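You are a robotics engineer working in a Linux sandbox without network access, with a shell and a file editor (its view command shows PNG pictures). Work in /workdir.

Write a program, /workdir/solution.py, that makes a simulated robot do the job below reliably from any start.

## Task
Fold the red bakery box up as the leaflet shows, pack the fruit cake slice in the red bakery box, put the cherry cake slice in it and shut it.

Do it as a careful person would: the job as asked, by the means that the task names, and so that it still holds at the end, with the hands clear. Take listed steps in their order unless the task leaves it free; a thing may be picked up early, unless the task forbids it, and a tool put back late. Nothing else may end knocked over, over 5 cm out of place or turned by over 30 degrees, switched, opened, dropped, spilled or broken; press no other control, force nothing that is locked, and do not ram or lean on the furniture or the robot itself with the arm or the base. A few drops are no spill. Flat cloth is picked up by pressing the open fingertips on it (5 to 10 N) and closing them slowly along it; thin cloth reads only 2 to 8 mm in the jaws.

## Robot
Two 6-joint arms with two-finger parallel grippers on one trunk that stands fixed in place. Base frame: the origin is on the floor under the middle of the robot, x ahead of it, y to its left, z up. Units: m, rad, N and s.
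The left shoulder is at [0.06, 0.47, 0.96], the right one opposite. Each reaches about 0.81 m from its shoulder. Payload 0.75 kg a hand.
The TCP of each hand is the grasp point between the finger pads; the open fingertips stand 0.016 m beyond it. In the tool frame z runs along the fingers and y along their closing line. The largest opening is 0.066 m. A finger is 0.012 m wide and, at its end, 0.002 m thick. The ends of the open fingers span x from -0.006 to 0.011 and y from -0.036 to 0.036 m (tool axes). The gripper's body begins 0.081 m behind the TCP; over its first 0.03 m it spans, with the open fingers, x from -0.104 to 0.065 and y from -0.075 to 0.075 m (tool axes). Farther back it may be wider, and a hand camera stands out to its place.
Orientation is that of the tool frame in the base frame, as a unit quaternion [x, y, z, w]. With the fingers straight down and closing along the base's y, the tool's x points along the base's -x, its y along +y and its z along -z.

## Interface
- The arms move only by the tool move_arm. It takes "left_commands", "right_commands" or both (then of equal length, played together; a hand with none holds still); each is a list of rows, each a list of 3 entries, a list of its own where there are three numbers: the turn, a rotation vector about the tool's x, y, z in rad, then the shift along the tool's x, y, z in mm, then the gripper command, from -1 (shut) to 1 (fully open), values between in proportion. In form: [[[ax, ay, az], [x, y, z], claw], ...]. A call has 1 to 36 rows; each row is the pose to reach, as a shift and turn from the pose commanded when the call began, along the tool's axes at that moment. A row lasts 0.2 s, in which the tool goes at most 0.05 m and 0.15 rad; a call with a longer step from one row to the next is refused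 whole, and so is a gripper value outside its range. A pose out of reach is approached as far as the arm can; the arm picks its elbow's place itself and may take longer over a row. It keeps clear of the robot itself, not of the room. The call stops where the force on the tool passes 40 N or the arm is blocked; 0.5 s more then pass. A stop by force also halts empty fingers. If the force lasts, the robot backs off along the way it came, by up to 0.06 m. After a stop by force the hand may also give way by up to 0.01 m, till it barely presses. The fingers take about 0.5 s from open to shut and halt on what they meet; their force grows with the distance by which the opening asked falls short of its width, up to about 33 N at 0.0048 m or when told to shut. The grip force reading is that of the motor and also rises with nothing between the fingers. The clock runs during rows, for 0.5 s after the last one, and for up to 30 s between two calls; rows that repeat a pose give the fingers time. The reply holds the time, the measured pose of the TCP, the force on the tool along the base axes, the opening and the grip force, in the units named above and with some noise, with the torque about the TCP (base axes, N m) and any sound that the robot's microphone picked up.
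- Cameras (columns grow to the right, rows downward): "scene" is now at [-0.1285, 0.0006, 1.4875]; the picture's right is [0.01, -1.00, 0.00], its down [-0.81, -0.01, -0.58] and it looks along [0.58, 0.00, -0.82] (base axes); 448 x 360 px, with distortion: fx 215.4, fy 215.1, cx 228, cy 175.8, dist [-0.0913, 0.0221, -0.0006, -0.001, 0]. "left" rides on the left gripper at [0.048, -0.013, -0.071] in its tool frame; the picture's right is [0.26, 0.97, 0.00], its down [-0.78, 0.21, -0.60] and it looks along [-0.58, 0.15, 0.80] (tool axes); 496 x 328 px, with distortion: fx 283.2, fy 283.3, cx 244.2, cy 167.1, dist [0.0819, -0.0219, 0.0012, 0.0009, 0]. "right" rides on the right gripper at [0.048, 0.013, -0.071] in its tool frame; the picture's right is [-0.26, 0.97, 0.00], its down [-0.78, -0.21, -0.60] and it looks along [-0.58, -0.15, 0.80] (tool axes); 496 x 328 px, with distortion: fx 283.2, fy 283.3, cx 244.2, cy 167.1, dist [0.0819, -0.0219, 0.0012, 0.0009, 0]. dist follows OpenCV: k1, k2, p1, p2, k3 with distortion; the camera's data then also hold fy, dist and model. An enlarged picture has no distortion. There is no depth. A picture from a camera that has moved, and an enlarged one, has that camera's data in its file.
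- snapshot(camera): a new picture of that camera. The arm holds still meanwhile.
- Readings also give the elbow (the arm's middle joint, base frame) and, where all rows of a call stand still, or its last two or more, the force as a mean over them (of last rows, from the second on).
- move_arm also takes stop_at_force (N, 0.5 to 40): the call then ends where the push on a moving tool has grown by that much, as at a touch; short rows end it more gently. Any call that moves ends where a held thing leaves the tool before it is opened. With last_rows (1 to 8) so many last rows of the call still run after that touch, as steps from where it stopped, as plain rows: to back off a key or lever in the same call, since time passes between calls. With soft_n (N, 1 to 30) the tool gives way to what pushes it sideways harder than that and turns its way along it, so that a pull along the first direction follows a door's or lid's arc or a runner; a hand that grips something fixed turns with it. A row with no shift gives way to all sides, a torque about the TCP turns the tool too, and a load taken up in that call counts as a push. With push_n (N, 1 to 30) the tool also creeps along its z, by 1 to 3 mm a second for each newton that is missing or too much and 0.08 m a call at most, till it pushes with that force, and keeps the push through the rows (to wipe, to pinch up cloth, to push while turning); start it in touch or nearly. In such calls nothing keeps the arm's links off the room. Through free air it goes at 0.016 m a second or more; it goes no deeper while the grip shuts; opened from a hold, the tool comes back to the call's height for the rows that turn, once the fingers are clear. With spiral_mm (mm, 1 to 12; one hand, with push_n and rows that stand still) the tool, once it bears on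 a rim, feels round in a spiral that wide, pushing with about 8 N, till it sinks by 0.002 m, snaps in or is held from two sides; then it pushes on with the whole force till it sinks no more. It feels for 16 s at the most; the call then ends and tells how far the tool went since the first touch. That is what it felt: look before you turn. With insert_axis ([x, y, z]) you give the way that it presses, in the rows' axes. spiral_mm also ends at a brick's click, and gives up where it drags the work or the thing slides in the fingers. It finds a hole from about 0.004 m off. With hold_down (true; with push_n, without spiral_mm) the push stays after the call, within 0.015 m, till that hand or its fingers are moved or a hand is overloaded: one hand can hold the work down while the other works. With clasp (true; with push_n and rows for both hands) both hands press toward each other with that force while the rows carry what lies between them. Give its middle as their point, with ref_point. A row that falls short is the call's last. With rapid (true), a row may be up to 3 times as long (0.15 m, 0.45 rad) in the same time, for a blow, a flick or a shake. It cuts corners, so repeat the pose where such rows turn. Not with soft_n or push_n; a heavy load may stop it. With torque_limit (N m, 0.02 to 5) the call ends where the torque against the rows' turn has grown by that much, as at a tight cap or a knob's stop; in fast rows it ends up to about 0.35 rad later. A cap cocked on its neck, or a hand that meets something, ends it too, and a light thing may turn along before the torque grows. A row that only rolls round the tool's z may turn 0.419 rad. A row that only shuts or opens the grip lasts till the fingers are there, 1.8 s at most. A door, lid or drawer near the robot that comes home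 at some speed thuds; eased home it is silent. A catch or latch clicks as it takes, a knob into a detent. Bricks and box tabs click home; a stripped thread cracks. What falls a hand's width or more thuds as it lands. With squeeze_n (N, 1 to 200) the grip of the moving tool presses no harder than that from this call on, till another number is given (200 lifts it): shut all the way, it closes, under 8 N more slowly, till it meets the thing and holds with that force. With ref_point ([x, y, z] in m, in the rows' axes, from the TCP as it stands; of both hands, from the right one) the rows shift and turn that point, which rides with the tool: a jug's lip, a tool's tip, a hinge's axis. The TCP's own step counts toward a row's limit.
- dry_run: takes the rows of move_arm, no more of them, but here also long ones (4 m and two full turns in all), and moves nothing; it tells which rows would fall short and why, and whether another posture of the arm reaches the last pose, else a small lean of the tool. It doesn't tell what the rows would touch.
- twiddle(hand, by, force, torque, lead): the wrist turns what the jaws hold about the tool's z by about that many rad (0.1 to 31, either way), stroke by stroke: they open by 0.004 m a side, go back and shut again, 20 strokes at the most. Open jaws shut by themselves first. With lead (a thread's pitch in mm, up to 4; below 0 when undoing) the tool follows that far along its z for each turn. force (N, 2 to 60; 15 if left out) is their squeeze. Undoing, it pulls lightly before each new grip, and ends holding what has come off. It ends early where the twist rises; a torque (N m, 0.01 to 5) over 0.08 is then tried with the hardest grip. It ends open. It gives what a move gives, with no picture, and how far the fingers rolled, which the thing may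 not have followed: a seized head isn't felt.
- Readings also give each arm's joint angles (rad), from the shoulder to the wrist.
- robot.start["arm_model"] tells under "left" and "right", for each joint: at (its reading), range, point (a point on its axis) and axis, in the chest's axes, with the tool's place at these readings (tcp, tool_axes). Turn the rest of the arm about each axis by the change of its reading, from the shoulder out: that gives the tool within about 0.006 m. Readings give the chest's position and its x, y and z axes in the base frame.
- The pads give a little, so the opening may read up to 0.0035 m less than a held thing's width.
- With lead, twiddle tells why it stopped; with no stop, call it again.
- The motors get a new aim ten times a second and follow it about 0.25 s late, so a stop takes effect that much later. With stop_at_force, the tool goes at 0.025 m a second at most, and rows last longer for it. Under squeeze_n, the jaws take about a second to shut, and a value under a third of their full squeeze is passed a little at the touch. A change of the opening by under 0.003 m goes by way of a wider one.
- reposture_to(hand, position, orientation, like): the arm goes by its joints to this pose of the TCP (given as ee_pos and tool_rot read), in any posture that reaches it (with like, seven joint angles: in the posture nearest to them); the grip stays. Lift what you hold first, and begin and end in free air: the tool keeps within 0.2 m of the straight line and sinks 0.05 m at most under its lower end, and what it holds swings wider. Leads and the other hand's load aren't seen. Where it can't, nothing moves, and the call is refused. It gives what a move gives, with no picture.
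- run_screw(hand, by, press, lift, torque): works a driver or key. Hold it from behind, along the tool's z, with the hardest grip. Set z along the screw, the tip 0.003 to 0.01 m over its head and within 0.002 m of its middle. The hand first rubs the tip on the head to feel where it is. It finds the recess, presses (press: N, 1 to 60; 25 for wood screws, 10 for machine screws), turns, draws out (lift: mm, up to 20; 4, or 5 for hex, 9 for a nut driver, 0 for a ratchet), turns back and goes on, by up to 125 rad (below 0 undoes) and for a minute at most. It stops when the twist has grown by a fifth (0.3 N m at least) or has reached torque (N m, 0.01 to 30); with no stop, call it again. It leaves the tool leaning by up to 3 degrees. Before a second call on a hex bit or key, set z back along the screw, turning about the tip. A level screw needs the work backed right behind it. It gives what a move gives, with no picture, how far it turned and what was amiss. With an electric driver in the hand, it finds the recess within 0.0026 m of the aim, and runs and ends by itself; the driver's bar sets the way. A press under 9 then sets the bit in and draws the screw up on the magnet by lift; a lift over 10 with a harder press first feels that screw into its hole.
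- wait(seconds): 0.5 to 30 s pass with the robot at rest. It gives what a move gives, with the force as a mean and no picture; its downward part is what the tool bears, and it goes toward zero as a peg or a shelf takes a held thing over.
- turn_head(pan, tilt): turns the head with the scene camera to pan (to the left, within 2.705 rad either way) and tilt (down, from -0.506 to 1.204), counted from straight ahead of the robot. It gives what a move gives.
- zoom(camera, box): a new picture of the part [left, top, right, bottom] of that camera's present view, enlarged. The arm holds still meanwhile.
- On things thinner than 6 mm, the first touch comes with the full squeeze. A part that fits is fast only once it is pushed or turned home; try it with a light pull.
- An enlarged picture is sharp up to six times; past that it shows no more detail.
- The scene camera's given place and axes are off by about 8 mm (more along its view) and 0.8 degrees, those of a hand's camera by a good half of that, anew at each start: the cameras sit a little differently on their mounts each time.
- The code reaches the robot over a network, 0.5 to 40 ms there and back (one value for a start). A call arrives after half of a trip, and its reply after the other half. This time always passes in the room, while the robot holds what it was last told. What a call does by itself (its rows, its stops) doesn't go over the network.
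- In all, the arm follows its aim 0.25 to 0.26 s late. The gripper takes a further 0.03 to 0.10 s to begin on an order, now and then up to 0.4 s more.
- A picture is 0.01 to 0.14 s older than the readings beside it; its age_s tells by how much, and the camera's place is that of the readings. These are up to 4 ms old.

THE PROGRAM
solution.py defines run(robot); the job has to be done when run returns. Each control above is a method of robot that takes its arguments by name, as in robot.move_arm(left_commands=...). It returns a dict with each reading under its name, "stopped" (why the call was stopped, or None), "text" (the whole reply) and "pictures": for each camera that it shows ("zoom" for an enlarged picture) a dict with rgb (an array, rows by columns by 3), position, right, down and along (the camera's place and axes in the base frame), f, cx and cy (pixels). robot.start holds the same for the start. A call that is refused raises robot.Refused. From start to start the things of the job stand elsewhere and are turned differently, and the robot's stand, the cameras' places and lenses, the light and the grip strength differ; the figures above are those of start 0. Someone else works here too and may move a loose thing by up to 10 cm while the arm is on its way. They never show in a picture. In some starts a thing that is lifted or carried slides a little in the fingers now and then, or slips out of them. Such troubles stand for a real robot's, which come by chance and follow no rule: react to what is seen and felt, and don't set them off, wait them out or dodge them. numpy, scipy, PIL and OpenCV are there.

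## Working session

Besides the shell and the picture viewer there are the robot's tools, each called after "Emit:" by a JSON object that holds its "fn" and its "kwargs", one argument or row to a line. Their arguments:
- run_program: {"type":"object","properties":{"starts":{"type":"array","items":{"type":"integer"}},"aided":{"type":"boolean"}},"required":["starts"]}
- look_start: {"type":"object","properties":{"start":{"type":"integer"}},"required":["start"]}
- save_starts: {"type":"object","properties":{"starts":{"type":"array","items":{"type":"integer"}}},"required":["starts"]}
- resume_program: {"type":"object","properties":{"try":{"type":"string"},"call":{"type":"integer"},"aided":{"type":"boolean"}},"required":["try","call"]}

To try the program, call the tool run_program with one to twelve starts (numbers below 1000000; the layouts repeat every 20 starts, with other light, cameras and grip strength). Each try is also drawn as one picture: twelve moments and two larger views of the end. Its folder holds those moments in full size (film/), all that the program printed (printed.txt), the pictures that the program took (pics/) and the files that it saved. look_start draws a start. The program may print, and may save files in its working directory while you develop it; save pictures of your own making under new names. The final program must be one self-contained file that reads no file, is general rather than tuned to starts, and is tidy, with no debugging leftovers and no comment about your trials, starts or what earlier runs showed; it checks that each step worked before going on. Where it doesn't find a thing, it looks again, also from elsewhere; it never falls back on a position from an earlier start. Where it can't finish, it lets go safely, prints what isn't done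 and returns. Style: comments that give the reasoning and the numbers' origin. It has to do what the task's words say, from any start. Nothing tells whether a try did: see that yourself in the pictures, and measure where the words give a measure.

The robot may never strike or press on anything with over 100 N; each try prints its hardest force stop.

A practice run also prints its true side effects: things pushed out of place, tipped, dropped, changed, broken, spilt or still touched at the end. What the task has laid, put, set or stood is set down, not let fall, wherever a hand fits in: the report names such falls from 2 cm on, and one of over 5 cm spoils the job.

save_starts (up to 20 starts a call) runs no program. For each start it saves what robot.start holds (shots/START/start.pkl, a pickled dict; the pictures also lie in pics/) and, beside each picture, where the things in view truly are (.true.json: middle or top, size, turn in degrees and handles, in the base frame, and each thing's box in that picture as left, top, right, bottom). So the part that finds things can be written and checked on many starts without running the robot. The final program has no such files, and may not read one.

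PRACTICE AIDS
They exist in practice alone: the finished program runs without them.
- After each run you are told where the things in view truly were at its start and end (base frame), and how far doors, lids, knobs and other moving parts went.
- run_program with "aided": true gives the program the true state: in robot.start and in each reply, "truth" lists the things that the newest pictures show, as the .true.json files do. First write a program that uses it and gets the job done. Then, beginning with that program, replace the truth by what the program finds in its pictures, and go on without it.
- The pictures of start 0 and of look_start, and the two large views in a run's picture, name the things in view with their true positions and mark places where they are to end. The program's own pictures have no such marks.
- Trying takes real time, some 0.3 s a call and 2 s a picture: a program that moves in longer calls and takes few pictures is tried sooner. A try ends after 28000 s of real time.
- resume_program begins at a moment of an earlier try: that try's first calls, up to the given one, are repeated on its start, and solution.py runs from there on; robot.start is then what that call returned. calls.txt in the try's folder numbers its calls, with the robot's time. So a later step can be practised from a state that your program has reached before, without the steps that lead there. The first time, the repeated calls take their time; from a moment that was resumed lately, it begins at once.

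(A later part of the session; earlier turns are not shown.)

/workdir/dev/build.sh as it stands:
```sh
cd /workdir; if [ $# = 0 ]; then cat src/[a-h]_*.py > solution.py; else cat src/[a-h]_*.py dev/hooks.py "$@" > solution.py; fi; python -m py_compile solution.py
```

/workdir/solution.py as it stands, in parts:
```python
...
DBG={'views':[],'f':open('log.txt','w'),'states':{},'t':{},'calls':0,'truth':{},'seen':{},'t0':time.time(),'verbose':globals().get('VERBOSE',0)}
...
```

Emit:
{"fn": "run_program", "kwargs": {
  "starts": [3013,3026,3006,2018,2008,2003,2010],
  "aided": true
}}

```text
start 3013: the program ran to its end; ended at 372 s after 307 calls; force stops 0; side effects: none; picture: runs/130_start3013/film.png
truly, at the start (base frame, m): red bakery box middle [0.422, 0.218, 0.741], turned 63.0 degrees; fruit cake slice middle [0.517, -0.119, 0.76], turned -27.0 degrees; red bakery box inside top [0.421, 0.219, 0.743], turned 63.0 degrees; cherry cake slice middle [0.562, -0.041, 0.76], turned -34.0 degrees; red bakery box back wall middle [0.334, 0.264, 0.741], turned to -0.0 degrees (shut 90.0, open 0.0); red bakery box right side middle [0.469, 0.309, 0.741], turned to -0.0 degrees (shut 90.0, open 0.0); red bakery box right back ear middle [0.381, 0.355, 0.741], turned to 0.0 degrees (shut 90.0, open 0.0); red bakery box left side middle [0.375, 0.128, 0.741], turned to -0.0 degrees (shut 90.0, open 0.0); red bakery box left back ear middle [0.287, 0.174, 0.741], turned to 0.0 degrees (shut 90.0, open 0.0); red bakery box front wall middle [0.511, 0.173, 0.741], turned to -0.0 degrees (shut 90.0, open 0.0); red bakery box lid middle [0.25, 0.308, 0.741], turned to 0.0 degrees (shut 90.0, open 0.0); red bakery box right front ear middle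 [0.558, 0.263, 0.741], turned to -0.0 degrees (shut 90.0, open 0.0); red bakery box wall top middle [0.537, 0.159, 0.741], turned to -0.0 degrees (shut 90.0, open 0.0); red bakery box right lid wing middle [0.289, 0.39, 0.741], turned to 0.0 degrees (shut 90.0, open 0.0); red bakery box left front ear middle [0.464, 0.082, 0.741], turned to -0.0 degrees (shut 90.0, open 0.0); red bakery box left lid wing middle [0.205, 0.228, 0.741], turned to 0.0 degrees (shut 90.0, open 0.0)
truly, at the end (base frame, m): red bakery box middle [0.363, 0.095, 0.742], turned 4.0 degrees; fruit cake slice middle [0.517, -0.119, 0.76], turned -27.0 degrees; red bakery box inside top [0.363, 0.097, 0.743], turned 4.0 degrees; cherry cake slice middle [0.562, -0.041, 0.76], turned -34.0 degrees; red bakery box lid flap middle [0.341, 0.378, 0.742], turned to 0.0 degrees (shut 90.0, open 0.0); red bakery box lid middle [0.348, 0.289, 0.741], turned to 0.1 degrees (shut 90.0, open 0.0); red bakery box right lid wing middle [0.439, 0.299, 0.742], turned to 0.2 degrees (shut 90.0, open 0.0); red bakery box right back ear middle [0.433, 0.2, 0.767], turned to -2.4 degrees (shut 90.0, open 0.0); red bakery box left lid wing middle [0.257, 0.285, 0.742], turned to 0.1 degrees (shut 90.0, open 0.0); red bakery box left back ear middle [0.278, 0.188, 0.767], turned to -0.4 degrees (shut 90.0, open 0.0); red bakery box leaflet middle [0.669, 0.343, 0.873], turned -46.0 degrees; red bakery box back wall middle [0.355, 0.195, 0.742], turned to -0.1 degrees (shut 90.0, open 0.0); red bakery box right side middle [0.439, 0.101, 0.767], turned to 89.9 degrees (shut 90.0, open 0.0)
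truly, parts that move: red bakery box back wall turns from 90 (shut) to 0 (open) degrees: -0 at the start, -1.1 to 0.3 on the way, -0.1 at the end; red bakery box right side turns from 90 (shut) to 0 (open) degrees: -0 at the start, -0 to 142.2 on the way, 89.9 at the end; red bakery box right back ear turns from 90 (shut) to 0 (open) degrees: 0 at the start, -16.3 to 0.1 on the way, -2.4 at the end; red bakery box left side turns from 90 (shut) to 0 (open) degrees: -0 at the start, -0 to 138.2 on the way, 88.9 at the end; red bakery box left back ear turns from 90 (shut) to 0 (open) degrees: 0 at the start, -7.4 to 0.3 on the way, -0.4 at the end; red bakery box front wall turns from 90 (shut) to 0 (open) degrees: -0 at the start, -0.1 to 90.5 on the way, 89.5 at the end; red bakery box lid turns from 90 (shut) to 0 (open) degrees: 0 at the start, -0.2 to 0.1 on the way, 0.1 at the end; red bakery box right front ear turns from 90 (shut) to 0 (open) degrees: -0 at the start, -16.3 to 138 on the way, 89.6 at the end

start 3026: the program ran to its end; ended at 348 s after 318 calls; force stops 0; side effects: none; picture: runs/130_start3026/film.png
truly, at the start (base frame, m): red bakery box middle [0.375, 0.222, 0.741], turned 29.0 degrees; fruit cake slice middle [0.521, -0.076, 0.76], turned -72.0 degrees; red bakery box inside top [0.374, 0.224, 0.743], turned 29.0 degrees; cherry cake slice middle [0.608, -0.053, 0.76], turned -79.0 degrees; red bakery box left side middle [0.286, 0.172, 0.741], turned to -0.0 degrees (shut 90.0, open 0.0); red bakery box front wall middle [0.424, 0.135, 0.741], turned to -0.0 degrees (shut 90.0, open 0.0); red bakery box back wall middle [0.326, 0.309, 0.741], turned to -0.0 degrees (shut 90.0, open 0.0); red bakery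 box right side middle [0.464, 0.272, 0.741], turned to -0.0 degrees (shut 90.0, open 0.0); red bakery box wall top middle [0.439, 0.11, 0.741], turned to -0.0 degrees (shut 90.0, open 0.0); red bakery box left front ear middle [0.336, 0.085, 0.741], turned to -0.0 degrees (shut 90.0, open 0.0); red bakery box left back ear middle [0.238, 0.258, 0.741], turned to 0.0 degrees (shut 90.0, open 0.0); red bakery box inner wall middle [0.453, 0.085, 0.741], turned to 0.0 degrees (shut 90.0, open 0.0); red bakery box right front ear middle [0.513, 0.185, 0.741], turned to -0.0 degrees (shut 90.0, open 0.0); red bakery box right back ear middle [0.415, 0.359, 0.741], turned to 0.0 degrees (shut 90.0, open 0.0); red bakery box lid middle [0.28, 0.391, 0.741], turned to 0.0 degrees (shut 90.0, open 0.0); red bakery box left lid wing middle [0.199, 0.349, 0.741], turned to 0.0 degrees (shut 90.0, open 0.0)
truly, at the end (base frame, m): red bakery box middle [0.346, 0.087, 0.742], turned 10.0 degrees; fruit cake slice middle [0.521, -0.076, 0.76], turned -72.0 degrees; red bakery box inside top [0.346, 0.089, 0.743], turned 10.0 degrees; cherry cake slice middle [0.608, -0.053, 0.76], turned -79.0 degrees; red bakery box lid flap middle [0.294, 0.366, 0.742], turned to 0.0 degrees (shut 90.0, open 0.0); red bakery box right lid wing middle [0.4, 0.298, 0.742], turned to 0.1 degrees (shut 90.0, open 0.0); red bakery box lid middle [0.31, 0.278, 0.741], turned to 0.0 degrees (shut 90.0, open 0.0); red bakery box right back ear middle [0.403, 0.198, 0.767], turned to -1.0 degrees (shut 90.0, open 0.0); red bakery box leaflet middle [0.673, 0.347, 0.873], turned -39.0 degrees; red bakery box left lid wing middle [0.22, 0.264, 0.742], turned to 0.1 degrees (shut 90.0, open 0.0); red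 bakery box back wall middle [0.328, 0.185, 0.742], turned to -0.0 degrees (shut 90.0, open 0.0); red bakery box left back ear middle [0.252, 0.17, 0.767], turned to -0.4 degrees (shut 90.0, open 0.0); red bakery box right side middle [0.421, 0.101, 0.767], turned to 90.5 degrees (shut 90.0, open 0.0)
truly, parts that move: red bakery box left side turns from 90 (shut) to 0 (open) degrees: -0 at the start, -0 to 138.4 on the way, 89 at the end; red bakery box front wall turns from 90 (shut) to 0 (open) degrees: -0 at the start, -0.1 to 90.5 on the way, 89.5 at the end; red bakery box back wall turns from 90 (shut) to 0 (open) degrees: -0 at the start, -1 to 0.6 on the way, -0 at the end; red bakery box right side turns from 90 (shut) to 0 (open) degrees: -0 at the start, -0 to 135.7 on the way, 90.5 at the end; red bakery box wall top turns from 90 (shut) to 0 (open) degrees: -0 at the start, -0.1 to 96.9 on the way, 85.4 at the end; red bakery box left front ear turns from 90 (shut) to 0 (open) degrees: -0 at the start, -7.9 to 135.3 on the way, 89.6 at the end; red bakery box left back ear turns from 90 (shut) to 0 (open) degrees: 0 at the start, -7.9 to 0.2 on the way, -0.4 at the end; red bakery box inner wall turns from 90 (shut) to 0 (open) degrees: 0 at the start, 0 to 109.1 on the way, 93.7 at the end

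start 3006: the program ran to its end; ended at 443 s after 422 calls; force stops 1, the hardest at 40 N; side effects: none; picture: runs/130_start3006/film.png
truly, at the start (base frame, m): red bakery box middle [0.375, 0.222, 0.741], turned 29.0 degrees; fruit cake slice middle [0.521, -0.076, 0.76], turned -72.0 degrees; red bakery box inside top [0.374, 0.224, 0.743], turned 29.0 degrees; cherry cake slice middle [0.608, -0.053, 0.76], turned -79.0 degrees; red bakery box right side middle [0.464, 0.272, 0.741], turned to -0.0 degrees (shut 90.0, open 0.0); red bakery box back wall middle [0.326, 0.309, 0.741], turned to -0.0 degrees (shut 90.0, open 0.0); red bakery box right back ear middle [0.415, 0.359, 0.741], turned to 0.0 degrees (shut 90.0, open 0.0); red bakery box front wall middle [0.424, 0.135, 0.741], turned to -0.0 degrees (shut 90.0, open 0.0); red bakery box right front ear middle [0.513, 0.185, 0.741], turned to -0.0 degrees (shut 90.0, open 0.0); red bakery box left side middle [0.286, 0.172, 0.741], turned to -0.0 degrees (shut 90.0, open 0.0); red bakery box left front ear middle [0.336, 0.085, 0.741], turned to -0.0 degrees (shut 90.0, open 0.0); red bakery box wall top middle [0.439, 0.11, 0.741], turned to -0.0 degrees (shut 90.0, open 0.0); red bakery box left back ear middle [0.238, 0.258, 0.741], turned to 0.0 degrees (shut 90.0, open 0.0); red bakery box lid middle [0.28, 0.391, 0.741], turned to 0.0 degrees (shut 90.0, open 0.0); red bakery box right lid wing middle [0.358, 0.439, 0.741], turned to 0.0 degrees (shut 90.0, open 0.0); red bakery box leaflet middle [0.673, 0.347, 0.873], turned -39.0 degrees
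truly, at the end (base frame, m): red bakery box middle [0.344, 0.105, 0.742], turned 10.0 degrees; fruit cake slice middle [0.521, -0.076, 0.76], turned -72.0 degrees; red bakery box inside top [0.343, 0.107, 0.743], turned 10.0 degrees; cherry cake slice middle [0.608, -0.053, 0.76], turned -79.0 degrees; red bakery box right lid wing middle [0.398, 0.316, 0.742], turned to 0.2 degrees (shut 90.0, open 0.0); red bakery box lid flap middle [0.293, 0.385, 0.742], turned to 0.0 degrees (shut 90.0, open 0.0); red bakery box lid middle [0.309, 0.296, 0.741], turned to 0.0 degrees (shut 90.0, open 0.0); red bakery box right back ear middle [0.401, 0.216, 0.767], turned to -1.0 degrees (shut 90.0, open 0.0); red bakery box left lid wing middle [0.219, 0.283, 0.742], turned to 0.1 degrees (shut 90.0, open 0.0); red bakery box back wall middle [0.326, 0.203, 0.742], turned to -0.0 degrees (shut 90.0, open 0.0); red bakery box left back ear middle [0.25, 0.189, 0.767], turned to -0.6 degrees (shut 90.0, open 0.0); red bakery box leaflet middle [0.673, 0.347, 0.873], turned -39.0 degrees; red bakery box right side middle [0.419, 0.119, 0.767], turned to 90.8 degrees (shut 90.0, open 0.0)
truly, parts that move: red bakery box right side turns from 90 (shut) to 0 (open) degrees: -0 at the start, -0 to 135.3 on the way, 90.8 at the end; red bakery box back wall turns from 90 (shut) to 0 (open) degrees: -0 at the start, -1.1 to 0.4 on the way, -0 at the end; red bakery box right back ear turns from 90 (shut) to 0 (open) degrees: 0 at the start, -1.9 to 0.4 on the way, -1 at the end; red bakery box front wall turns from 90 (shut) to 0 (open) degrees: -0 at the start, -0.2 to 90.5 on the way, 89.4 at the end; red bakery box right front ear turns from 90 (shut) to 0 (open) degrees: -0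 at the start, -1.9 to 140.4 on the way, 89.6 at the end; red bakery box left side turns from 90 (shut) to 0 (open) degrees: -0 at the start, -0 to 137.5 on the way, 89.1 at the end; red bakery box left front ear turns from 90 (shut) to 0 (open) degrees: -0 at the start, -6 to 135.8 on the way, 89.6 at the end; red bakery box wall top turns from 90 (shut) to 0 (open) degrees: -0 at the start, -0.1 to 113.6 on the way, 88.1 at the end
raising sideR: stopped in row 2 (left hand): the force on the tool passed its limit at 40

start 2018: the program ran to its end; ended at 548 s after 524 calls; force stops 3, the hardest at 40 N; side effects: none; picture: runs/130_start2018/film.png
truly, at the start (base frame, m): red bakery box middle [0.366, 0.154, 0.741], turned 19.0 degrees; fruit cake slice middle [0.493, -0.087, 0.76], turned -44.0 degrees; red bakery box inside top [0.366, 0.156, 0.743], turned 19.0 degrees; cherry cake slice middle [0.559, -0.026, 0.76], turned -51.0 degrees; red bakery box left front ear middle [0.302, 0.026, 0.741], turned to -0.0 degrees (shut 90.0, open 0.0); red bakery box inner wall middle [0.417, 0.005, 0.741], turned to 0.0 degrees (shut 90.0, open 0.0); red bakery box wall top middle [0.408, 0.032, 0.741], turned to -0.0 degrees (shut 90.0, open 0.0); red bakery box front wall middle [0.398, 0.06, 0.741], turned to -0.0 degrees (shut 90.0, open 0.0); red bakery box back wall middle [0.334, 0.248, 0.741], turned to -0.0 degrees (shut 90.0, open 0.0); serving board middle [0.526, -0.056, 0.745], turned -47.0 degrees; red bakery box right back ear middle [0.43, 0.281, 0.741], turned to 0.0 degrees (shut 90.0, open 0.0); red bakery box lid middle [0.303, 0.338, 0.741], turned to 0.0 degrees (shut 90.0, open 0.0); red bakery box left back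 ear middle [0.237, 0.215, 0.741], turned to 0.0 degrees (shut 90.0, open 0.0); red bakery box right side middle [0.463, 0.187, 0.741], turned to -0.0 degrees (shut 90.0, open 0.0); red bakery box left side middle [0.269, 0.121, 0.741], turned to -0.0 degrees (shut 90.0, open 0.0); red bakery box right lid wing middle [0.389, 0.37, 0.741], turned to 0.0 degrees (shut 90.0, open 0.0)
truly, at the end (base frame, m): red bakery box middle [0.367, 0.078, 0.742], turned 4.0 degrees; fruit cake slice middle [0.493, -0.087, 0.76], turned -44.0 degrees; red bakery box inside top [0.367, 0.079, 0.743], turned 4.0 degrees; cherry cake slice middle [0.559, -0.026, 0.76], turned -51.0 degrees; red bakery box lid flap middle [0.349, 0.361, 0.742], turned to 0.0 degrees (shut 90.0, open 0.0); red bakery box lid middle [0.355, 0.272, 0.741], turned to 0.1 degrees (shut 90.0, open 0.0); red bakery box right lid wing middle [0.446, 0.28, 0.742], turned to 0.2 degrees (shut 90.0, open 0.0); red bakery box left lid wing middle [0.264, 0.269, 0.742], turned to 0.2 degrees (shut 90.0, open 0.0); red bakery box leaflet middle [0.662, 0.428, 0.873], turned -36.0 degrees; red bakery box right back ear middle [0.438, 0.182, 0.767], turned to -1.0 degrees (shut 90.0, open 0.0); red bakery box left back ear middle [0.284, 0.172, 0.767], turned to -0.8 degrees (shut 90.0, open 0.0); red bakery box back wall middle [0.361, 0.177, 0.742], turned to -0.1 degrees (shut 90.0, open 0.0)
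truly, parts that move: red bakery box left front ear turns from 90 (shut) to 0 (open) degrees: -0 at the start, -3.5 to 138.1 on the way, 89.6 at the end; red bakery box inner wall turns from 90 (shut) to 0 (open) degrees: 0 at the start, 0 to 101.3 on the way, 95.2 at the end; red bakery box wall top turns from 90 (shut) to 0 (open) degrees: -0 at the start, -0 to 97.9 on the way, 84 at the end; red bakery box front wall turns from 90 (shut) to 0 (open) degrees: -0 at the start, -0 to 90.5 on the way, 89.5 at the end; red bakery box back wall turns from 90 (shut) to 0 (open) degrees: -0 at the start, -0.4 to 0.3 on the way, -0.1 at the end; red bakery box right back ear turns from 90 (shut) to 0 (open) degrees: 0 at the start, -1.4 to 0.1 on the way, -1 at the end; red bakery box lid turns from 90 (shut) to 0 (open) degrees: 0 at the start, -0.2 to 0.3 on the way, 0.1 at the end; red bakery box left back ear turns from 90 (shut) to 0 (open) degrees: 0 at the start, -3.5 to 0.4 on the way, -0.8 at the end
raising the front wall: stopped in row 1 (right hand): the force on the tool passed its li
raising the front wall: stopped in row 1 (right hand): the force on the tool passed its li
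raising the front wall: stopped in row 1 (right hand): the force on the tool passed its li

start 2008: the program ran to its end; ended at 430 s after 388 calls; force stops 0; side effects: none; picture: runs/130_start2008/film.png
truly, at the start (base frame, m): red bakery box middle [0.335, 0.139, 0.741], turned 45.0 degrees; fruit cake slice middle [0.535, -0.081, 0.76], turned -59.0 degrees; red bakery box inside top [0.333, 0.14, 0.743], turned 45.0 degrees; cherry cake slice middle [0.615, -0.039, 0.76], turned -66.0 degrees; red bakery box right side middle [0.407, 0.21, 0.741], turned to -0.0 degrees (shut 90.0, open 0.0); red bakery box right front ear middle [0.477, 0.139, 0.741], turned to -0.0 degrees (shut 90.0, open 0.0); red bakery box right back ear middle [0.337, 0.281, 0.741], turned to 0.0 degrees (shut 90.0, open 0.0); red bakery box front wall middle [0.405, 0.068, 0.741], turned to -0.0 degrees (shut 90.0, open 0.0); red bakery box back wall middle [0.265, 0.21, 0.741], turned to -0.0 degrees (shut 90.0, open 0.0); red bakery box left front ear middle [0.332, -0.004, 0.741], turned to -0.0 degrees (shut 90.0, open 0.0); red bakery box wall top middle [0.425, 0.047, 0.741], turned to -0.0 degrees (shut 90.0, open 0.0); red bakery box inner wall middle [0.445, 0.027, 0.741], turned to 0.0 degrees (shut 90.0, open 0.0); red bakery box right lid wing middle [0.261, 0.343, 0.741], turned to 0.0 degrees (shut 90.0, open 0.0); red bakery box left side middle [0.262, 0.067, 0.741], turned to -0.0 degrees (shut 90.0, open 0.0); serving board middle [0.575, -0.06, 0.745], turned -62.0 degrees; red bakery box lid middle [0.198, 0.277, 0.741], turned to 0.0 degrees (shut 90.0, open 0.0)
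truly, at the end (base frame, m): red bakery box middle [0.339, 0.079, 0.742], turned 4.0 degrees; fruit cake slice middle [0.535, -0.081, 0.76], turned -59.0 degrees; red bakery box inside top [0.339, 0.08, 0.743], turned 4.0 degrees; cherry cake slice middle [0.615, -0.039, 0.76], turned -66.0 degrees; red bakery box lid flap middle [0.319, 0.362, 0.741], turned to 0.0 degrees (shut 90.0, open 0.0); red bakery box leaflet middle [0.61, 0.443, 0.873], turned -35.0 degrees; red bakery box right lid wing middle [0.416, 0.282, 0.742], turned to 0.4 degrees (shut 90.0, open 0.0); red bakery box lid middle [0.325, 0.273, 0.741], turned to 0.0 degrees (shut 90.0, open 0.0); red bakery box right back ear middle [0.408, 0.183, 0.767], turned to -0.4 degrees (shut 90.0, open 0.0); red bakery box left lid wing middle [0.234, 0.269, 0.742], turned to 0.1 degrees (shut 90.0, open 0.0); red bakery box left back ear middle [0.255, 0.172, 0.767], turned to -0.6 degrees (shut 90.0, open 0.0); red bakery box back wall middle [0.332, 0.178, 0.742], turned to -0.0 degrees (shut 90.0, open 0.0)
truly, parts that move: red bakery box right side turns from 90 (shut) to 0 (open) degrees: -0 at the start, -0 to 140.7 on the way, 91.5 at the end; red bakery box right front ear turns from 90 (shut) to 0 (open) degrees: -0 at the start, -12.7 to 138.3 on the way, 83.9 at the end; red bakery box right back ear turns from 90 (shut) to 0 (open) degrees: 0 at the start, -12.7 to 0.1 on the way, -0.4 at the end; red bakery box front wall turns from 90 (shut) to 0 (open) degrees: -0 at the start, -0.1 to 90.5 on the way, 89.4 at the end; red bakery box back wall turns from 90 (shut) to 0 (open) degrees: -0 at the start, -0.8 to 1.4 on the way, -0 at the end; red bakery box left front ear turns from 90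 (shut) to 0 (open) degrees: -0 at the start, -4.8 to 137.1 on the way, 89.6 at the end; red bakery box wall top turns from 90 (shut) to 0 (open) degrees: -0 at the start, -0.1 to 98.5 on the way, 88.6 at the end; red bakery box inner wall turns from 90 (shut) to 0 (open) degrees: 0 at the start, 0 to 110.2 on the way, 90.6 at the end

start 2003: the program ran to its end; ended at 433 s after 373 calls; force stops 0; side effects: none; picture: runs/130_start2003/film.png
truly, at the start (base frame, m): red bakery box middle [0.408, 0.216, 0.741], turned 56.0 degrees; fruit cake slice middle [0.512, -0.055, 0.76], turned -64.0 degrees; red bakery box inside top [0.407, 0.217, 0.743], turned 56.0 degrees; cherry cake slice middle [0.595, -0.02, 0.76], turned -71.0 degrees; red bakery box back wall middle [0.325, 0.272, 0.741], turned to -0.0 degrees (shut 90.0, open 0.0); red bakery box left back ear middle [0.269, 0.187, 0.741], turned to 0.0 degrees (shut 90.0, open 0.0); red bakery box left side middle [0.351, 0.131, 0.741], turned to -0.0 degrees (shut 90.0, open 0.0); red bakery box right back ear middle [0.383, 0.356, 0.741], turned to 0.0 degrees (shut 90.0, open 0.0); red bakery box right side middle [0.465, 0.3, 0.741], turned to -0.0 degrees (shut 90.0, open 0.0); red bakery box lid middle [0.247, 0.324, 0.741], turned to 0.0 degrees (shut 90.0, open 0.0); red bakery box front wall middle [0.491, 0.16, 0.741], turned to -0.0 degrees (shut 90.0, open 0.0); red bakery box left lid wing middle [0.193, 0.25, 0.741], turned to 0.0 degrees (shut 90.0, open 0.0); red bakery box left front ear middle [0.434, 0.075, 0.741], turned to -0.0 degrees (shut 90.0, open 0.0); red bakery box right lid wing middle [0.296, 0.402, 0.741], turned to 0.0 degrees (shut 90.0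, open 0.0); red bakery box wall top middle [0.515, 0.144, 0.741], turned to -0.0 degrees (shut 90.0, open 0.0); red bakery box right front ear middle [0.548, 0.244, 0.741], turned to -0.0 degrees (shut 90.0, open 0.0)
truly, at the end (base frame, m): red bakery box middle [0.351, 0.082, 0.742], turned -2.0 degrees; fruit cake slice middle [0.513, -0.056, 0.76], turned -63.0 degrees; red bakery box inside top [0.351, 0.083, 0.743], turned -2.0 degrees; cherry cake slice middle [0.595, -0.02, 0.76], turned -70.0 degrees; red bakery box lid flap middle [0.363, 0.366, 0.742], turned to 0.0 degrees (shut 90.0, open 0.0); red bakery box leaflet middle [0.633, 0.41, 0.873], turned -38.0 degrees; red bakery box lid middle [0.359, 0.276, 0.741], turned to 0.1 degrees (shut 90.0, open 0.0); red bakery box right lid wing middle [0.451, 0.275, 0.742], turned to 0.2 degrees (shut 90.0, open 0.0); red bakery box left lid wing middle [0.268, 0.283, 0.742], turned to 0.2 degrees (shut 90.0, open 0.0); red bakery box right back ear middle [0.432, 0.178, 0.767], turned to -0.4 degrees (shut 90.0, open 0.0); red bakery box left back ear middle [0.278, 0.184, 0.767], turned to -0.4 degrees (shut 90.0, open 0.0); red bakery box back wall middle [0.355, 0.181, 0.742], turned to -0.1 degrees (shut 90.0, open 0.0)
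truly, parts that move: red bakery box back wall turns from 90 (shut) to 0 (open) degrees: -0 at the start, -0.3 to 0.4 on the way, -0.1 at the end; red bakery box left back ear turns from 90 (shut) to 0 (open) degrees: 0 at the start, -8.1 to 0.2 on the way, -0.4 at the end; red bakery box left side turns from 90 (shut) to 0 (open) degrees: -0 at the start, -0 to 138.6 on the way, 88.9 at the end; red bakery box right back ear turns from 90 (shut) to 0 (open) degrees: 0 at the start, -9.7 to 0.1 on the way, -0.4 at the end; red bakery box right side turns from 90 (shut) to 0 (open) degrees: -0 at the start, -0 to 139.3 on the way, 91 at the end; red bakery box lid turns from 90 (shut) to 0 (open) degrees: 0 at the start, -0.3 to 0.1 on the way, 0.1 at the end; red bakery box front wall turns from 90 (shut) to 0 (open) degrees: -0 at the start, -0.1 to 90.5 on the way, 89.5 at the end; red bakery box left lid wing turns from 90 (shut) to 0 (open) degrees: 0 at the start, 0 to 0.2 on the way, 0.2 at the end

start 2010: the program ran to its end; ended at 394 s after 343 calls; force stops 0; side effects: none; picture: runs/130_start2010/film.png
truly, at the start (base frame, m): red bakery box middle [0.508, -0.03, 0.741], turned 3.0 degrees; fruit cake slice middle [0.354, -0.32, 0.76], turned -90.0 degrees; red bakery box inside top [0.508, -0.028, 0.743], turned 3.0 degrees; cherry cake slice middle [0.444, -0.325, 0.76], turned -97.0 degrees; serving board middle [0.399, -0.323, 0.745], turned -93.0 degrees; carousel vane middle [0.452, 0.889, 0.762], turned -87.0 degrees; red bakery box left front ear middle [0.41, -0.134, 0.741], turned to -0.0 degrees (shut 90.0, open 0.0); red bakery box inner wall middle [0.515, -0.187, 0.741], turned to 0.0 degrees (shut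 90.0, open 0.0); red bakery box wall top middle [0.513, -0.158, 0.741], turned to -0.0 degrees (shut 90.0, open 0.0); red bakery box front wall middle [0.512, -0.129, 0.741], turned to -0.0 degrees (shut 90.0, open 0.0); vane rest middle [0.45, 0.94, 0.75], turned -90.0 degrees; red bakery box lid flap middle [0.495, 0.254, 0.741], turned to 0.0 degrees (shut 90.0, open 0.0); red bakery box left side middle [0.406, -0.034, 0.741], turned to -0.0 degrees (shut 90.0, open 0.0); red bakery box right front ear middle [0.614, -0.125, 0.741], turned to -0.0 degrees (shut 90.0, open 0.0)
truly, at the end (base frame, m): red bakery box middle [0.381, 0.076, 0.742], turned 4.0 degrees; fruit cake slice middle [0.354, -0.32, 0.76], turned -90.0 degrees; red bakery box inside top [0.38, 0.078, 0.743], turned 4.0 degrees; cherry cake slice middle [0.444, -0.325, 0.76], turned -97.0 degrees; red bakery box lid flap middle [0.362, 0.36, 0.742], turned to 0.0 degrees (shut 90.0, open 0.0); serving board middle [0.399, -0.323, 0.745], turned -93.0 degrees; red bakery box lid middle [0.368, 0.27, 0.741], turned to 0.1 degrees (shut 90.0, open 0.0); red bakery box right lid wing middle [0.459, 0.279, 0.742], turned to 0.8 degrees (shut 90.0, open 0.0); red bakery box left lid wing middle [0.277, 0.267, 0.742], turned to 0.1 degrees (shut 90.0, open 0.0); red bakery box right back ear middle [0.451, 0.18, 0.767], turned to -1.1 degrees (shut 90.0, open 0.0); red bakery box left back ear middle [0.297, 0.17, 0.767], turned to -0.6 degrees (shut 90.0, open 0.0); red bakery box back wall middle [0.374, 0.176, 0.742], turned to -0.1 degrees (shut 90.0, open 0.0)
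truly, parts that move: red bakery box left front ear turns from 90 (shut) to 0 (open) degrees: -0 at the start, -5.5 to 136.6 on the way, 89.6 at the end; red bakery box inner wall turns from 90 (shut) to 0 (open) degrees: 0 at the start, 0 to 103.7 on the way, 93.3 at the end; red bakery box wall top turns from 90 (shut) to 0 (open) degrees: -0 at the start, -0 to 98.1 on the way, 85.9 at the end; red bakery box front wall turns from 90 (shut) to 0 (open) degrees: -0 at the start, -0.1 to 90.5 on the way, 89.5 at the end; red bakery box lid flap turns from 90 (shut) to 0 (open) degrees: 0 at the start, 0 to 0 on the way, 0 at the end; red bakery box left side turns from 90 (shut) to 0 (open) degrees: -0 at the start, -0 to 137.3 on the way, 89 at the end; red bakery box right front ear turns from 90 (shut) to 0 (open) degrees: -0 at the start, -1.4 to 137.8 on the way, 79.8 at the end; red bakery box left lid wing turns from 90 (shut) to 0 (open) degrees: 0 at the start, 0 to 0.1 on the way, 0.1 at the end
```

```bash
cd /workdir; for s in 3013 3026 3006 2018 2008 2003 2010; do f=runs/130_start$s/log.txt; echo "--- $s $(head -1 $f)"; awk '/== raising sideL/{exit} /wait side/' $f | grep -o "side[RL]=1[0-9][0-9]" | tr '\n' ' '; grep -c "measured front" $f;  awk '/== raising the front/{p=1} p' $f | grep "plan\|!!\|measured\|^==" | sed 's/ <[^>]*>//' | cut -c1-100 ; done; echo; awk '/== raising the front/{p=1} p' runs/130_start2008/log.txt | grep = | sed 's/r\[[^>]*\]>/>/; s/ <[^>]*>//' | cut -c1-100 | head -30
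```

```text
--- 3013 force False
sideR=142 sideL=138 3
== raising the front wall #247 t322 real 512
#247 plan r2.3/g19/az63t22[-35,-86,65] l0.4/g31/az0t0[76,25,27] 0s
!! 278 stopped in row 1 (right hand): the held thing left the tool; the commanded pose is now the me
!! 279 stopped (right hand): the held thing left the tool; the commanded pose is now the measured on
!! 280 heard: click, click
#289 plan l0.1/g62/az0t0[0,-70,56] 0s
#307 t372 measured front 87(90) [364.  96.   5.] 
== locking the front wall #307 t372 real 569
--- 3026 force False
sideR=136 sideL=138 3
== raising the front wall #255 t301 real 436
#255 plan r1.7/g34/az90t20[-35,-85,63] l1.2/g14/az-90t20[76,25,27] 0s
!! 288 stopped in row 1 (right hand): the held thing left the tool; the commanded pose is now the me
!! 294 heard: click, click
#301 plan l0.1/g62/az0t0[0,-70,56] 0s
#318 t348 measured front 87(90) [354.  92.  11.] 
== locking the front wall #318 t348 real 492
--- 3006 force False
sideR=135 sideL=138 6
== raising the front wall #357 t396 real 563
#357 plan r1.8/g27/az63t22[-35,-85,63] l1.2/g14/az-90t20[76,25,27] 0s
!! 380 stopped in row 1 (right hand): the held thing left the tool; the commanded pose is now the me
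!! 398 heard: click, click
#405 plan l0.1/g62/az0t0[0,-70,56] 0s
#422 t443 measured front 87(89) [343. 109.  11.] 
== locking the front wall #422 t443 real 621
--- 2018 force True
sideR=135 sideL=136 8
== raising the front wall #422 t450 real 631
#422 plan r2.2/g27/az63t22[-35,-87,66] l1.3/g14/az-90t20[76,25,27] 0s
#450 t485 measured front 49(50) top 48(57) inner 47(34) [337. 135.   9.] front=50 top=57
#450 plan r1.7/g34/az90t40[-35,-66,54] l1.2/g14/az-90t20[76,25,27] 14s
!! 501 heard: click, click
#507 plan l0.1/g62/az0t0[0,-70,56] 0s
#524 t548 measured feR 89(80) front 88(90) [377.  80.   4.] 
== locking the front wall #524 t548 real 742
--- 2008 force True
sideR=141 sideL=137 4
== raising the front wall #289 t342 real 470
#289 plan r1.5/g34/az90t20[-35,-86,66] l1.1/g14/az-90t20[76,25,27] 0s
#319 t380 measured front 50(52) top 48(58) inner 47(33) [351.  85.   4.] feL=80 front=52 top=58
#319 plan r1.8/g34/az90t40[-35,-66,54] l1.1/g14/az-90t20[76,25,27] 0s
!! 356 stopped in row 1 (right hand): the held thing left the tool; the commanded pose is now the me
!! 364 heard: click, click
#371 plan l0.1/g62/az0t0[0,-70,56] 0s
#388 t430 measured front 87(89) [349.  85.   4.] 
== locking the front wall #388 t430 real 569
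--- 2003 force True
sideR=139 sideL=139 3
== raising the front wall #283 t353 real 475
#283 plan r1.5/g34/az90t20[-35,-88,67] l1.2/g14/az-90t20[76,25,27] 0s
#313 t389 measured front 49(51) top 48(56) inner 48(36) [361.  85.  -3.] 
#313 plan r2.2/g34/az90t40[-35,-66,54] l1.1/g14/az-90t20[76,25,27] 0s
!! 349 heard: click, click
#356 plan l0.1/g62/az0t0[0,-70,56] 0s
#373 t433 measured feR 90(80) front 87(90) [359.  84.  -3.] 
== locking the front wall #373 t433 real 565
--- 2010 force True
sideL=137 3
== raising the front wall #239 t298 real 484
#239 plan r2.2/g22/az63t22[-35,-86,64] l0.4/g31/az0t0[76,25,27] 0s
#268 t339 measured front 49(52) top 48(57) inner 48(33) [381. 101.   4.] feR=80 feL=80 front=52 top=
#268 plan r1.9/g34/az90t40[-35,-66,54] l1.2/g14/az-90t20[76,25,27] 9s
!! 313 stopped in row 1 (right hand): the held thing left the tool; the commanded pose is now the me
!! 319 heard: click, click
#326 plan l0.1/g62/az0t0[0,-70,56] 0s
#343 t394 measured feR 90(80) front 88(90) [379.  81.   4.] 
== locking the front wall #343 t394 real 597

== raising the front wall #289 t342 real 470
#308 wait sideR=90 sideL=90 feR=90 feL=90 front=90 top=98 inner=60 r[-36 -64  13] F[-5 -6  8] w23.7
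#312 wait sideR=82 sideL=80 feR=84 feL=83 front=62 top=64 inner=35 r[-36 -68  69] F[ 1  3 -7] w30.0
#319 t380 measured front 50(52) top 48(58) inner 47(33) [351.  85.   4.] feL=80 front=52 top=58
#324 inner=33 l[76 25 27]>[-1  1 -3]
#326 grip sideR=89 front=51 l[76 24 24] F[-5  5  5] w1.9
#330 front=49 top=68 inner=38 >[-2  1 -1]
#332 sideL=87 feL=90 front=84 top=70 inner=44 >[-2 -1 -7]
#334 front=86 top=79 inner=55 >[-2 -2 -8]
#336 inner=58 >[-2 -2 -8]
#338 front=88 top=88 inner=55 >[-2 -2 -8]
#340 top=91 inner=62 >[ -2  -3 -10]
#342 top=92 inner=59 >[-2 -1 -7]
#344 sideL=90 front=89 top=94 inner=67 >[-2  0 -7]
#346 top=96 inner=64 >[-2  3 -4]
#348 front=90 top=80 inner=84 >[-2  2 -4]
#350 front=89 top=84 inner=80 >[-2  2 -5]
#352 front=90 top=72 inner=99 >[-2  1 -5]
#354 front=89 top=70 >[-3  1 -6]
#359 top=69 inner=109 >[-3  1 -6]
#361 grip front=90 inner=110 r[-38 -70  12] F[0 0 0] w9.2
#362 sideR=92 top=79 inner=102 >[-3  0 -2]
#364 top=80 inner=100 >[-3  1 -1]
#368 inner=100 >[1 0 1]
#380 top=87 inner=92 l[  0 -70  56]>[-1  1  0]
#382 top=89 inner=91 l[  0 -70 106]>[-1 -1  1]
== locking the front wall #388 t430 real 569
```

```bash
cd /workdir; awk '/== folding front earL/{p=1} /== raising the front/{exit} p' runs/130_start2018/log.txt | grep -v "^off\|restate" | sed 's/ <[^>]*>//' | cut -c1-130; echo; awk '/== folding front earL/{p=1} /== raising the front/{exit} p' runs/130_start3006/log.txt | grep -v "^off\|restate" | sed 's/ <[^>]*>//' | cut -c1-130
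```

```text
== folding front earL #198 t236 real 381
#198 plan r1.8/g14/az108t35[25,-174,16] l0.0/g36/az0t0[0,0,3] 0s
#213 wait  r[  22 -139   69] F[-1 -1 -8] w50.1
#222 t261 measured front -1(0) top 1(-0) inner 1(0) [358. 126.  -3.] 
#222 plan r2.1/g11/az103t51[25,-179,21] l0.0/g36/az0t0[0,0,3] 0s
!! 233 stopped in row 1 (right hand): the force on the tool passed its limit at 40 N (the readings are from after the
>> raising the front wall: stopped in row 1 (right hand): the force on the tool passed its limit at 40 N
#241 t279 measured sideR 78(79) [359. 126.  -3.] 
#243 t279 measured sideL 78(80) [359. 126.  -3.] 
#245 t279 measured feR 80(80) [359. 126.  -3.] 
#247 t279 measured feL 79(80) [359. 126.  -3.] 
#251 t279 measured front -0(0) top -1(-0) inner 1(0) [359. 126.  -3.] 
#252 plan r0.9/g20/az90t50[25,-179,20] l0.0/g36/az0t0[0,0,3] 0s
!! 263 stopped in row 1 (right hand): the force on the tool passed its limit at 40 N (the readings are from after the
>> raising the front wall: stopped in row 1 (right hand): the force on the tool passed its limit at 40 N
#271 t299 measured sideR 78(79) [359. 126.  -3.] 
#273 t299 measured sideL 78(80) [359. 126.  -3.] 
#275 t299 measured feR 81(80) [359. 126.  -3.] 
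#277 t299 measured feL 79(80) [359. 126.  -3.] 
#281 t299 measured front -0(0) top -1(-0) inner 2(0) [359. 126.  -3.] 
#282 plan r0.9/g20/az90t50[25,-179,20] l0.0/g36/az0t0[0,0,3] 0s
!! 293 stopped in row 1 (right hand): the force on the tool passed its limit at 40 N (the readings are from after the
>> raising the front wall: stopped in row 1 (right hand): the force on the tool passed its limit at 40 N
#301 t319 measured sideR 78(79) [359. 126.  -3.] 
#303 t319 measured sideL 79(80) [359. 126.  -3.] 
#305 t319 measured feR 81(80) [359. 126.  -3.] 
#307 t319 measured feL 80(80) [359. 126.  -3.] 
#311 t319 measured front -0(0) top -2(-0) inner 2(0) [359. 126.  -3.] 
#312 plan r0.9/g20/az90t50[25,-179,20] l0.0/g36/az0t0[0,0,3] 0s
#326 wait  r[  24 -145   79] F[ 0 -1 -8] w49.9
#335 t344 measured front -1(0) top 1(-0) inner 1(0) [359. 125.  -3.] 
#335 plan r1.1/g13/az90t50[0,-179,20] l0.0/g29/az0t0[0,0,3] 0s
#355 wait front=30 top=9 inner=7 r[  -2 -137   78] F[-1 -2 -9] w50.3
#364 t373 measured front 9(10) top 1(0) inner 1(0) [360. 125.  -3.] front=10 top=0 inner=0
#373 moved l0.5/g33/az0t0[76,0,27] [340. 130.  10.] [340. 131.  10.] 
#364 plan r2.4/g9/az90t40[-50,-169,25] l0.7/g28/az-120t12[0,30,4] 29s
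!! 400 stopped in row 2 (right hand): the held thing left the tool; the commanded pose is now the measured one
#407 wait front=-0 top=98 inner=5 r[ -50 -126    3] F[ -5 -27  10] w2.3
#413 wait feR=103 feL=102 front=81 top=76 r[-50 -43  79] F[ -7 -13   6] w58.4
#422 t450 measured front 43(43) top 31(56) inner 30(1) [340. 129.   9.] feR=80 feL=80 front=43 top=56 inner=1

== folding front earL #233 t250 real 393
#233 plan r0.6/g19/az90t50[0,-178,20] l0.0/g29/az0t0[0,0,3] 0s
#253 wait top=7 r[   0 -135   83] F[ 2  0 -7] w49.7
#262 t278 measured front 0(0) top 4(7) inner 4(-0) [350. 150.   5.] 
#271 moved l0.4/g33/az0t0[76,0,27] [340. 110.  10.] [340. 110.  10.] 
#262 plan r2.1/g12/az90t40[0,-171,17] l0.7/g25/az-150t12[0,30,4] 30s
#297 wait top=94 inner=4 r[   0 -125    3] F[ -6 -25  10] w2.0
#303 wait feR=104 feL=103 front=45 top=104 inner=9 r[  0 -42  78] F[ -9 -14   4] w58.5
#312 t349 measured front 23(20) top 32(60) inner 31(4) [342. 111.  11.] feR=81 feL=78 front=20 top=60 inner=4
#312 plan r1.9/g10/az90t40[-50,-127,80] l0.5/g20/az0t0[0,30,3] 1s
#332 wait feR=106 feL=106 front=74 top=86 r[-49 -43  79] F[ -7 -12   4] w57.7
#338 t376 measured front 37(38) top 34(60) inner 34(4) [343. 110.  11.] feR=81 feL=78 front=38 top=60
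#338 plan r2.1/g9/az90t40[50,-105,91] l-0.7/g20/az0t0[0,30,3] 1s
#353 wait feR=105 feL=106 front=82 top=77 r[ 48 -42  80] F[-13 -14   6] w58.1
#357 t396 measured front 46(45) top 34(61) inner 33(4) [343. 110.  11.] feR=81 feL=78 front=45 top=61
```

```bash
cd /workdir; sh dev/build.sh; awk 'length>120' solution.py; cp -r src /tmp/src_131; cp solution.py /tmp/solution_131.py; grep -c "DBG\|truth" solution.py
```

```text
0
```

Emit:
{"fn": "run_program", "kwargs": {
  "starts": [4001,4003,4005,4006,4008,4010,4012,4013,4016,4018,4009,4014]
}}

```text
start 4001: the program ran to its end; ended at 777 s after 558 calls; force stops 1, the hardest at 40 N; side effects: none; picture: runs/131_start4001/film.png
truly, at the start (base frame, m): red bakery box middle [0.359, 0.229, 0.741], turned 59.0 degrees; fruit cake slice middle [0.481, -0.058, 0.76], turned -54.0 degrees; red bakery box inside top [0.357, 0.229, 0.743], turned 59.0 degrees; cherry cake slice middle [0.556, -0.009, 0.76], turned -61.0 degrees; red bakery box left front ear middle [0.391, 0.089, 0.741], turned to -0.0 degrees (shut 90.0, open 0.0); serving board middle [0.519, -0.034, 0.745], turned -57.0 degrees; red bakery box left side middle [0.305, 0.141, 0.741], turned to -0.0 degrees (shut 90.0, open 0.0); red bakery box wall top middle [0.469, 0.162, 0.741], turned to -0.0 degrees (shut 90.0, open 0.0); red bakery box front wall middle [0.444, 0.177, 0.741], turned to -0.0 degrees (shut 90.0, open 0.0); red bakery box inner wall middle [0.493, 0.147, 0.741], turned to 0.0 degrees (shut 90.0, open 0.0); red bakery box back wall middle [0.274, 0.281, 0.741], turned to -0.0 degrees (shut 90.0, open 0.0); red bakery box right side middle [0.412, 0.316, 0.741], turned to -0.0 degrees (shut 90.0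, open 0.0); red bakery box left back ear middle [0.221, 0.193, 0.741], turned to 0.0 degrees (shut 90.0, open 0.0); red bakery box right back ear middle [0.327, 0.367, 0.741], turned to 0.0 degrees (shut 90.0, open 0.0); red bakery box right front ear middle [0.497, 0.264, 0.741], turned to -0.0 degrees (shut 90.0, open 0.0); red bakery box lid middle [0.193, 0.33, 0.741], turned to 0.0 degrees (shut 90.0, open 0.0)
truly, at the end (base frame, m): red bakery box leaflet middle [0.536, 0.493, 0.873], turned -48.0 degrees; red bakery box back wall middle [0.332, 0.13, 0.767], turned to 87.6 degrees (shut 90.0, open 0.0)
truly, parts that move: red bakery box left front ear turns from 90 (shut) to 0 (open) degrees: -0 at the start, -16.7 to 137.3 on the way, 89.6 at the end; red bakery box left side turns from 90 (shut) to 0 (open) degrees: -0 at the start, -0 to 142.3 on the way, 89.3 at the end; red bakery box wall top turns from 90 (shut) to 0 (open) degrees: -0 at the start, -0 to 97.5 on the way, 82 at the end; red bakery box front wall turns from 90 (shut) to 0 (open) degrees: -0 at the start, -0.1 to 90.5 on the way, 89.5 at the end; red bakery box inner wall turns from 90 (shut) to 0 (open) degrees: 0 at the start, 0 to 108.7 on the way, 97.2 at the end; red bakery box back wall turns from 90 (shut) to 0 (open) degrees: -0 at the start, -0.3 to 91.4 on the way, 87.6 at the end; red bakery box right side turns from 90 (shut) to 0 (open) degrees: -0 at the start, -0 to 139.7 on the way, 90.2 at the end; red bakery box left back ear turns from 90 (shut) to 0 (open) degrees: 0 at the start, -16.6 to 156.1 on the way, 89.4 at the end
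Done: finding the box
Done: raising sideR
Done: raising sideL
Done: folding front earR
Done: folding front earL
Done: raising the front wall
Done: locking the front wall
Done: folding back earR
Done: folding back earL
Done: raising the back wall
Done: creasing the lid
Done: folding wingR
Done: folding wingL
Done: folding the flap
Done: packing the fruit cake slice
Done: packing the cherry cake slice
Done: leaving room for the wings
Done: shutting the box

start 4003: the program ran to its end; ended at 744 s after 586 calls; force stops 0; side effects: none; picture: runs/131_start4003/film.png
truly, at the start (base frame, m): red bakery box middle [0.408, 0.216, 0.741], turned 56.0 degrees; fruit cake slice middle [0.512, -0.055, 0.76], turned -64.0 degrees; red bakery box inside top [0.407, 0.217, 0.743], turned 56.0 degrees; cherry cake slice middle [0.595, -0.02, 0.76], turned -71.0 degrees; red bakery box leaflet middle [0.633, 0.41, 0.873], turned -38.0 degrees; red bakery box right side middle [0.465, 0.3, 0.741], turned to -0.0 degrees (shut 90.0, open 0.0); red bakery box right back ear middle [0.383, 0.356, 0.741], turned to 0.0 degrees (shut 90.0, open 0.0); red bakery box right front ear middle [0.548, 0.244, 0.741], turned to -0.0 degrees (shut 90.0, open 0.0); red bakery box back wall middle [0.325, 0.272, 0.741], turned to -0.0 degrees (shut 90.0, open 0.0); red bakery box right lid wing middle [0.296, 0.402, 0.741], turned to 0.0 degrees (shut 90.0, open 0.0); red bakery box front wall middle [0.491, 0.16, 0.741], turned to -0.0 degrees (shut 90.0, open 0.0); red bakery box lid middle [0.247, 0.324, 0.741], turned to 0.0 degrees (shut 90.0, open 0.0); red bakery box left front ear middle [0.434, 0.075, 0.741], turned to -0.0 degrees (shut 90.0, open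 0.0); red bakery box wall top middle [0.515, 0.144, 0.741], turned to -0.0 degrees (shut 90.0, open 0.0); red bakery box left side middle [0.351, 0.131, 0.741], turned to -0.0 degrees (shut 90.0, open 0.0); red bakery box inner wall middle [0.538, 0.128, 0.741], turned to 0.0 degrees (shut 90.0, open 0.0)
truly, at the end (base frame, m): red bakery box leaflet middle [0.633, 0.41, 0.873], turned -38.0 degrees; red bakery box back wall middle [0.36, 0.105, 0.767], turned to 87.5 degrees (shut 90.0, open 0.0)
truly, parts that move: red bakery box right side turns from 90 (shut) to 0 (open) degrees: -0 at the start, -0 to 141.6 on the way, 90.7 at the end; red bakery box right back ear turns from 90 (shut) to 0 (open) degrees: 0 at the start, -14.4 to 157.6 on the way, 89.5 at the end; red bakery box right front ear turns from 90 (shut) to 0 (open) degrees: -0 at the start, -14.4 to 135.8 on the way, 89.6 at the end; red bakery box back wall turns from 90 (shut) to 0 (open) degrees: -0 at the start, -1.2 to 90.6 on the way, 87.5 at the end; red bakery box right lid wing turns from 90 (shut) to 0 (open) degrees: 0 at the start, 0 to 164.1 on the way, 95 at the end; red bakery box front wall turns from 90 (shut) to 0 (open) degrees: -0 at the start, -0.1 to 90.5 on the way, 89.5 at the end; red bakery box lid turns from 90 (shut) to 0 (open) degrees: 0 at the start, -0.8 to 92.2 on the way, 92.2 at the end; red bakery box left front ear turns from 90 (shut) to 0 (open) degrees: -0 at the start, -12.3 to 136.6 on the way, 89.6 at the end
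Done: finding the box
Done: raising sideR
Done: raising sideL
Done: folding front earR
Done: folding front earL
Done: raising the front wall
Done: locking the front wall
Done: folding back earR
Done: folding back earL
Done: raising the back wall
Done: creasing the lid
Done: folding wingR
Done: folding wingL
Done: folding the flap
packing the fruit cake slice: stopped in row 4 (right hand): the held thing left the tool; the commanded pose is now the measured one
Done: packing the fruit cake slice
Done: packing the cherry cake slice
Done: leaving room for the wings
Done: shutting the box

start 4005: the program ran to its end; ended at 772 s after 585 calls; force stops 0; side effects: none; picture: runs/131_start4005/film.png
truly, at the start (base frame, m): red bakery box middle [0.349, 0.092, 0.741], turned 44.0 degrees; fruit cake slice middle [0.532, -0.085, 0.76], turned -38.0 degrees; red bakery box inside top [0.348, 0.093, 0.743], turned 44.0 degrees; cherry cake slice middle [0.591, -0.017, 0.76], turned -45.0 degrees; red bakery box right back ear middle [0.353, 0.234, 0.741], turned to 0.0 degrees (shut 90.0, open 0.0); red bakery box right side middle [0.422, 0.163, 0.741], turned to -0.0 degrees (shut 90.0, open 0.0); red bakery box right lid wing middle [0.276, 0.297, 0.741], turned to 0.0 degrees (shut 90.0, open 0.0); red bakery box leaflet middle [0.555, 0.503, 0.873], turned -45.0 degrees; red bakery box left front ear middle [0.346, -0.051, 0.741], turned to -0.0 degrees (shut 90.0, open 0.0); red bakery box back wall middle [0.279, 0.163, 0.741], turned to -0.0 degrees (shut 90.0, open 0.0); red bakery box right front ear middle [0.492, 0.091, 0.741], turned to -0.0 degrees (shut 90.0, open 0.0); red bakery box left side middle [0.276, 0.02, 0.741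], turned to -0.0 degrees (shut 90.0, open 0.0); red bakery box lid middle [0.213, 0.231, 0.741], turned to 0.0 degrees (shut 90.0, open 0.0); red bakery box inner wall middle [0.459, -0.021, 0.741], turned to -0.0 degrees (shut 90.0, open 0.0); red bakery box wall top middle [0.439, 0.0, 0.741], turned to -0.0 degrees (shut 90.0, open 0.0); red bakery box front wall middle [0.419, 0.02, 0.741], turned to -0.0 degrees (shut 90.0, open 0.0)
truly, at the end (base frame, m): red bakery box leaflet middle [0.555, 0.503, 0.873], turned -45.0 degrees
truly, parts that move: red bakery box right back ear turns from 90 (shut) to 0 (open) degrees: 0 at the start, -11 to 156.3 on the way, 89.9 at the end; red bakery box right side turns from 90 (shut) to 0 (open) degrees: -0 at the start, -0 to 139.9 on the way, 90.9 at the end; red bakery box right lid wing turns from 90 (shut) to 0 (open) degrees: 0 at the start, 0 to 172 on the way, 99.4 at the end; red bakery box left front ear turns from 90 (shut) to 0 (open) degrees: -0 at the start, -1.6 to 135.4 on the way, 89.6 at the end; red bakery box back wall turns from 90 (shut) to 0 (open) degrees: -0 at the start, -1.1 to 90.8 on the way, 88.1 at the end; red bakery box right front ear turns from 90 (shut) to 0 (open) degrees: -0 at the start, -11 to 138.4 on the way, 89.6 at the end; red bakery box left side turns from 90 (shut) to 0 (open) degrees: -0 at the start, -0 to 135.1 on the way, 89.4 at the end; red bakery box lid turns from 90 (shut) to 0 (open) degrees: 0 at the start, -0.8 to 93.2 on the way, 93.2 at the end
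Done: finding the box
Done: raising sideR
Done: raising sideL
Done: folding front earR
Done: folding front earL
Done: raising the front wall
Done: locking the front wall
Done: folding back earR
Done: folding back earL
Done: raising the back wall
Done: creasing the lid
Done: folding wingR
Done: folding wingL
Done: folding the flap
packing the fruit cake slice: stopped in row 6 (right hand): the held thing left the tool; the commanded pose is now the measured one
Done: packing the fruit cake slice
Done: packing the cherry cake slice
Done: leaving room for the wings
Done: shutting the box

start 4006: the program ran to its end; ended at 723 s after 552 calls; force stops 0; side effects: none; picture: runs/131_start4006/film.png
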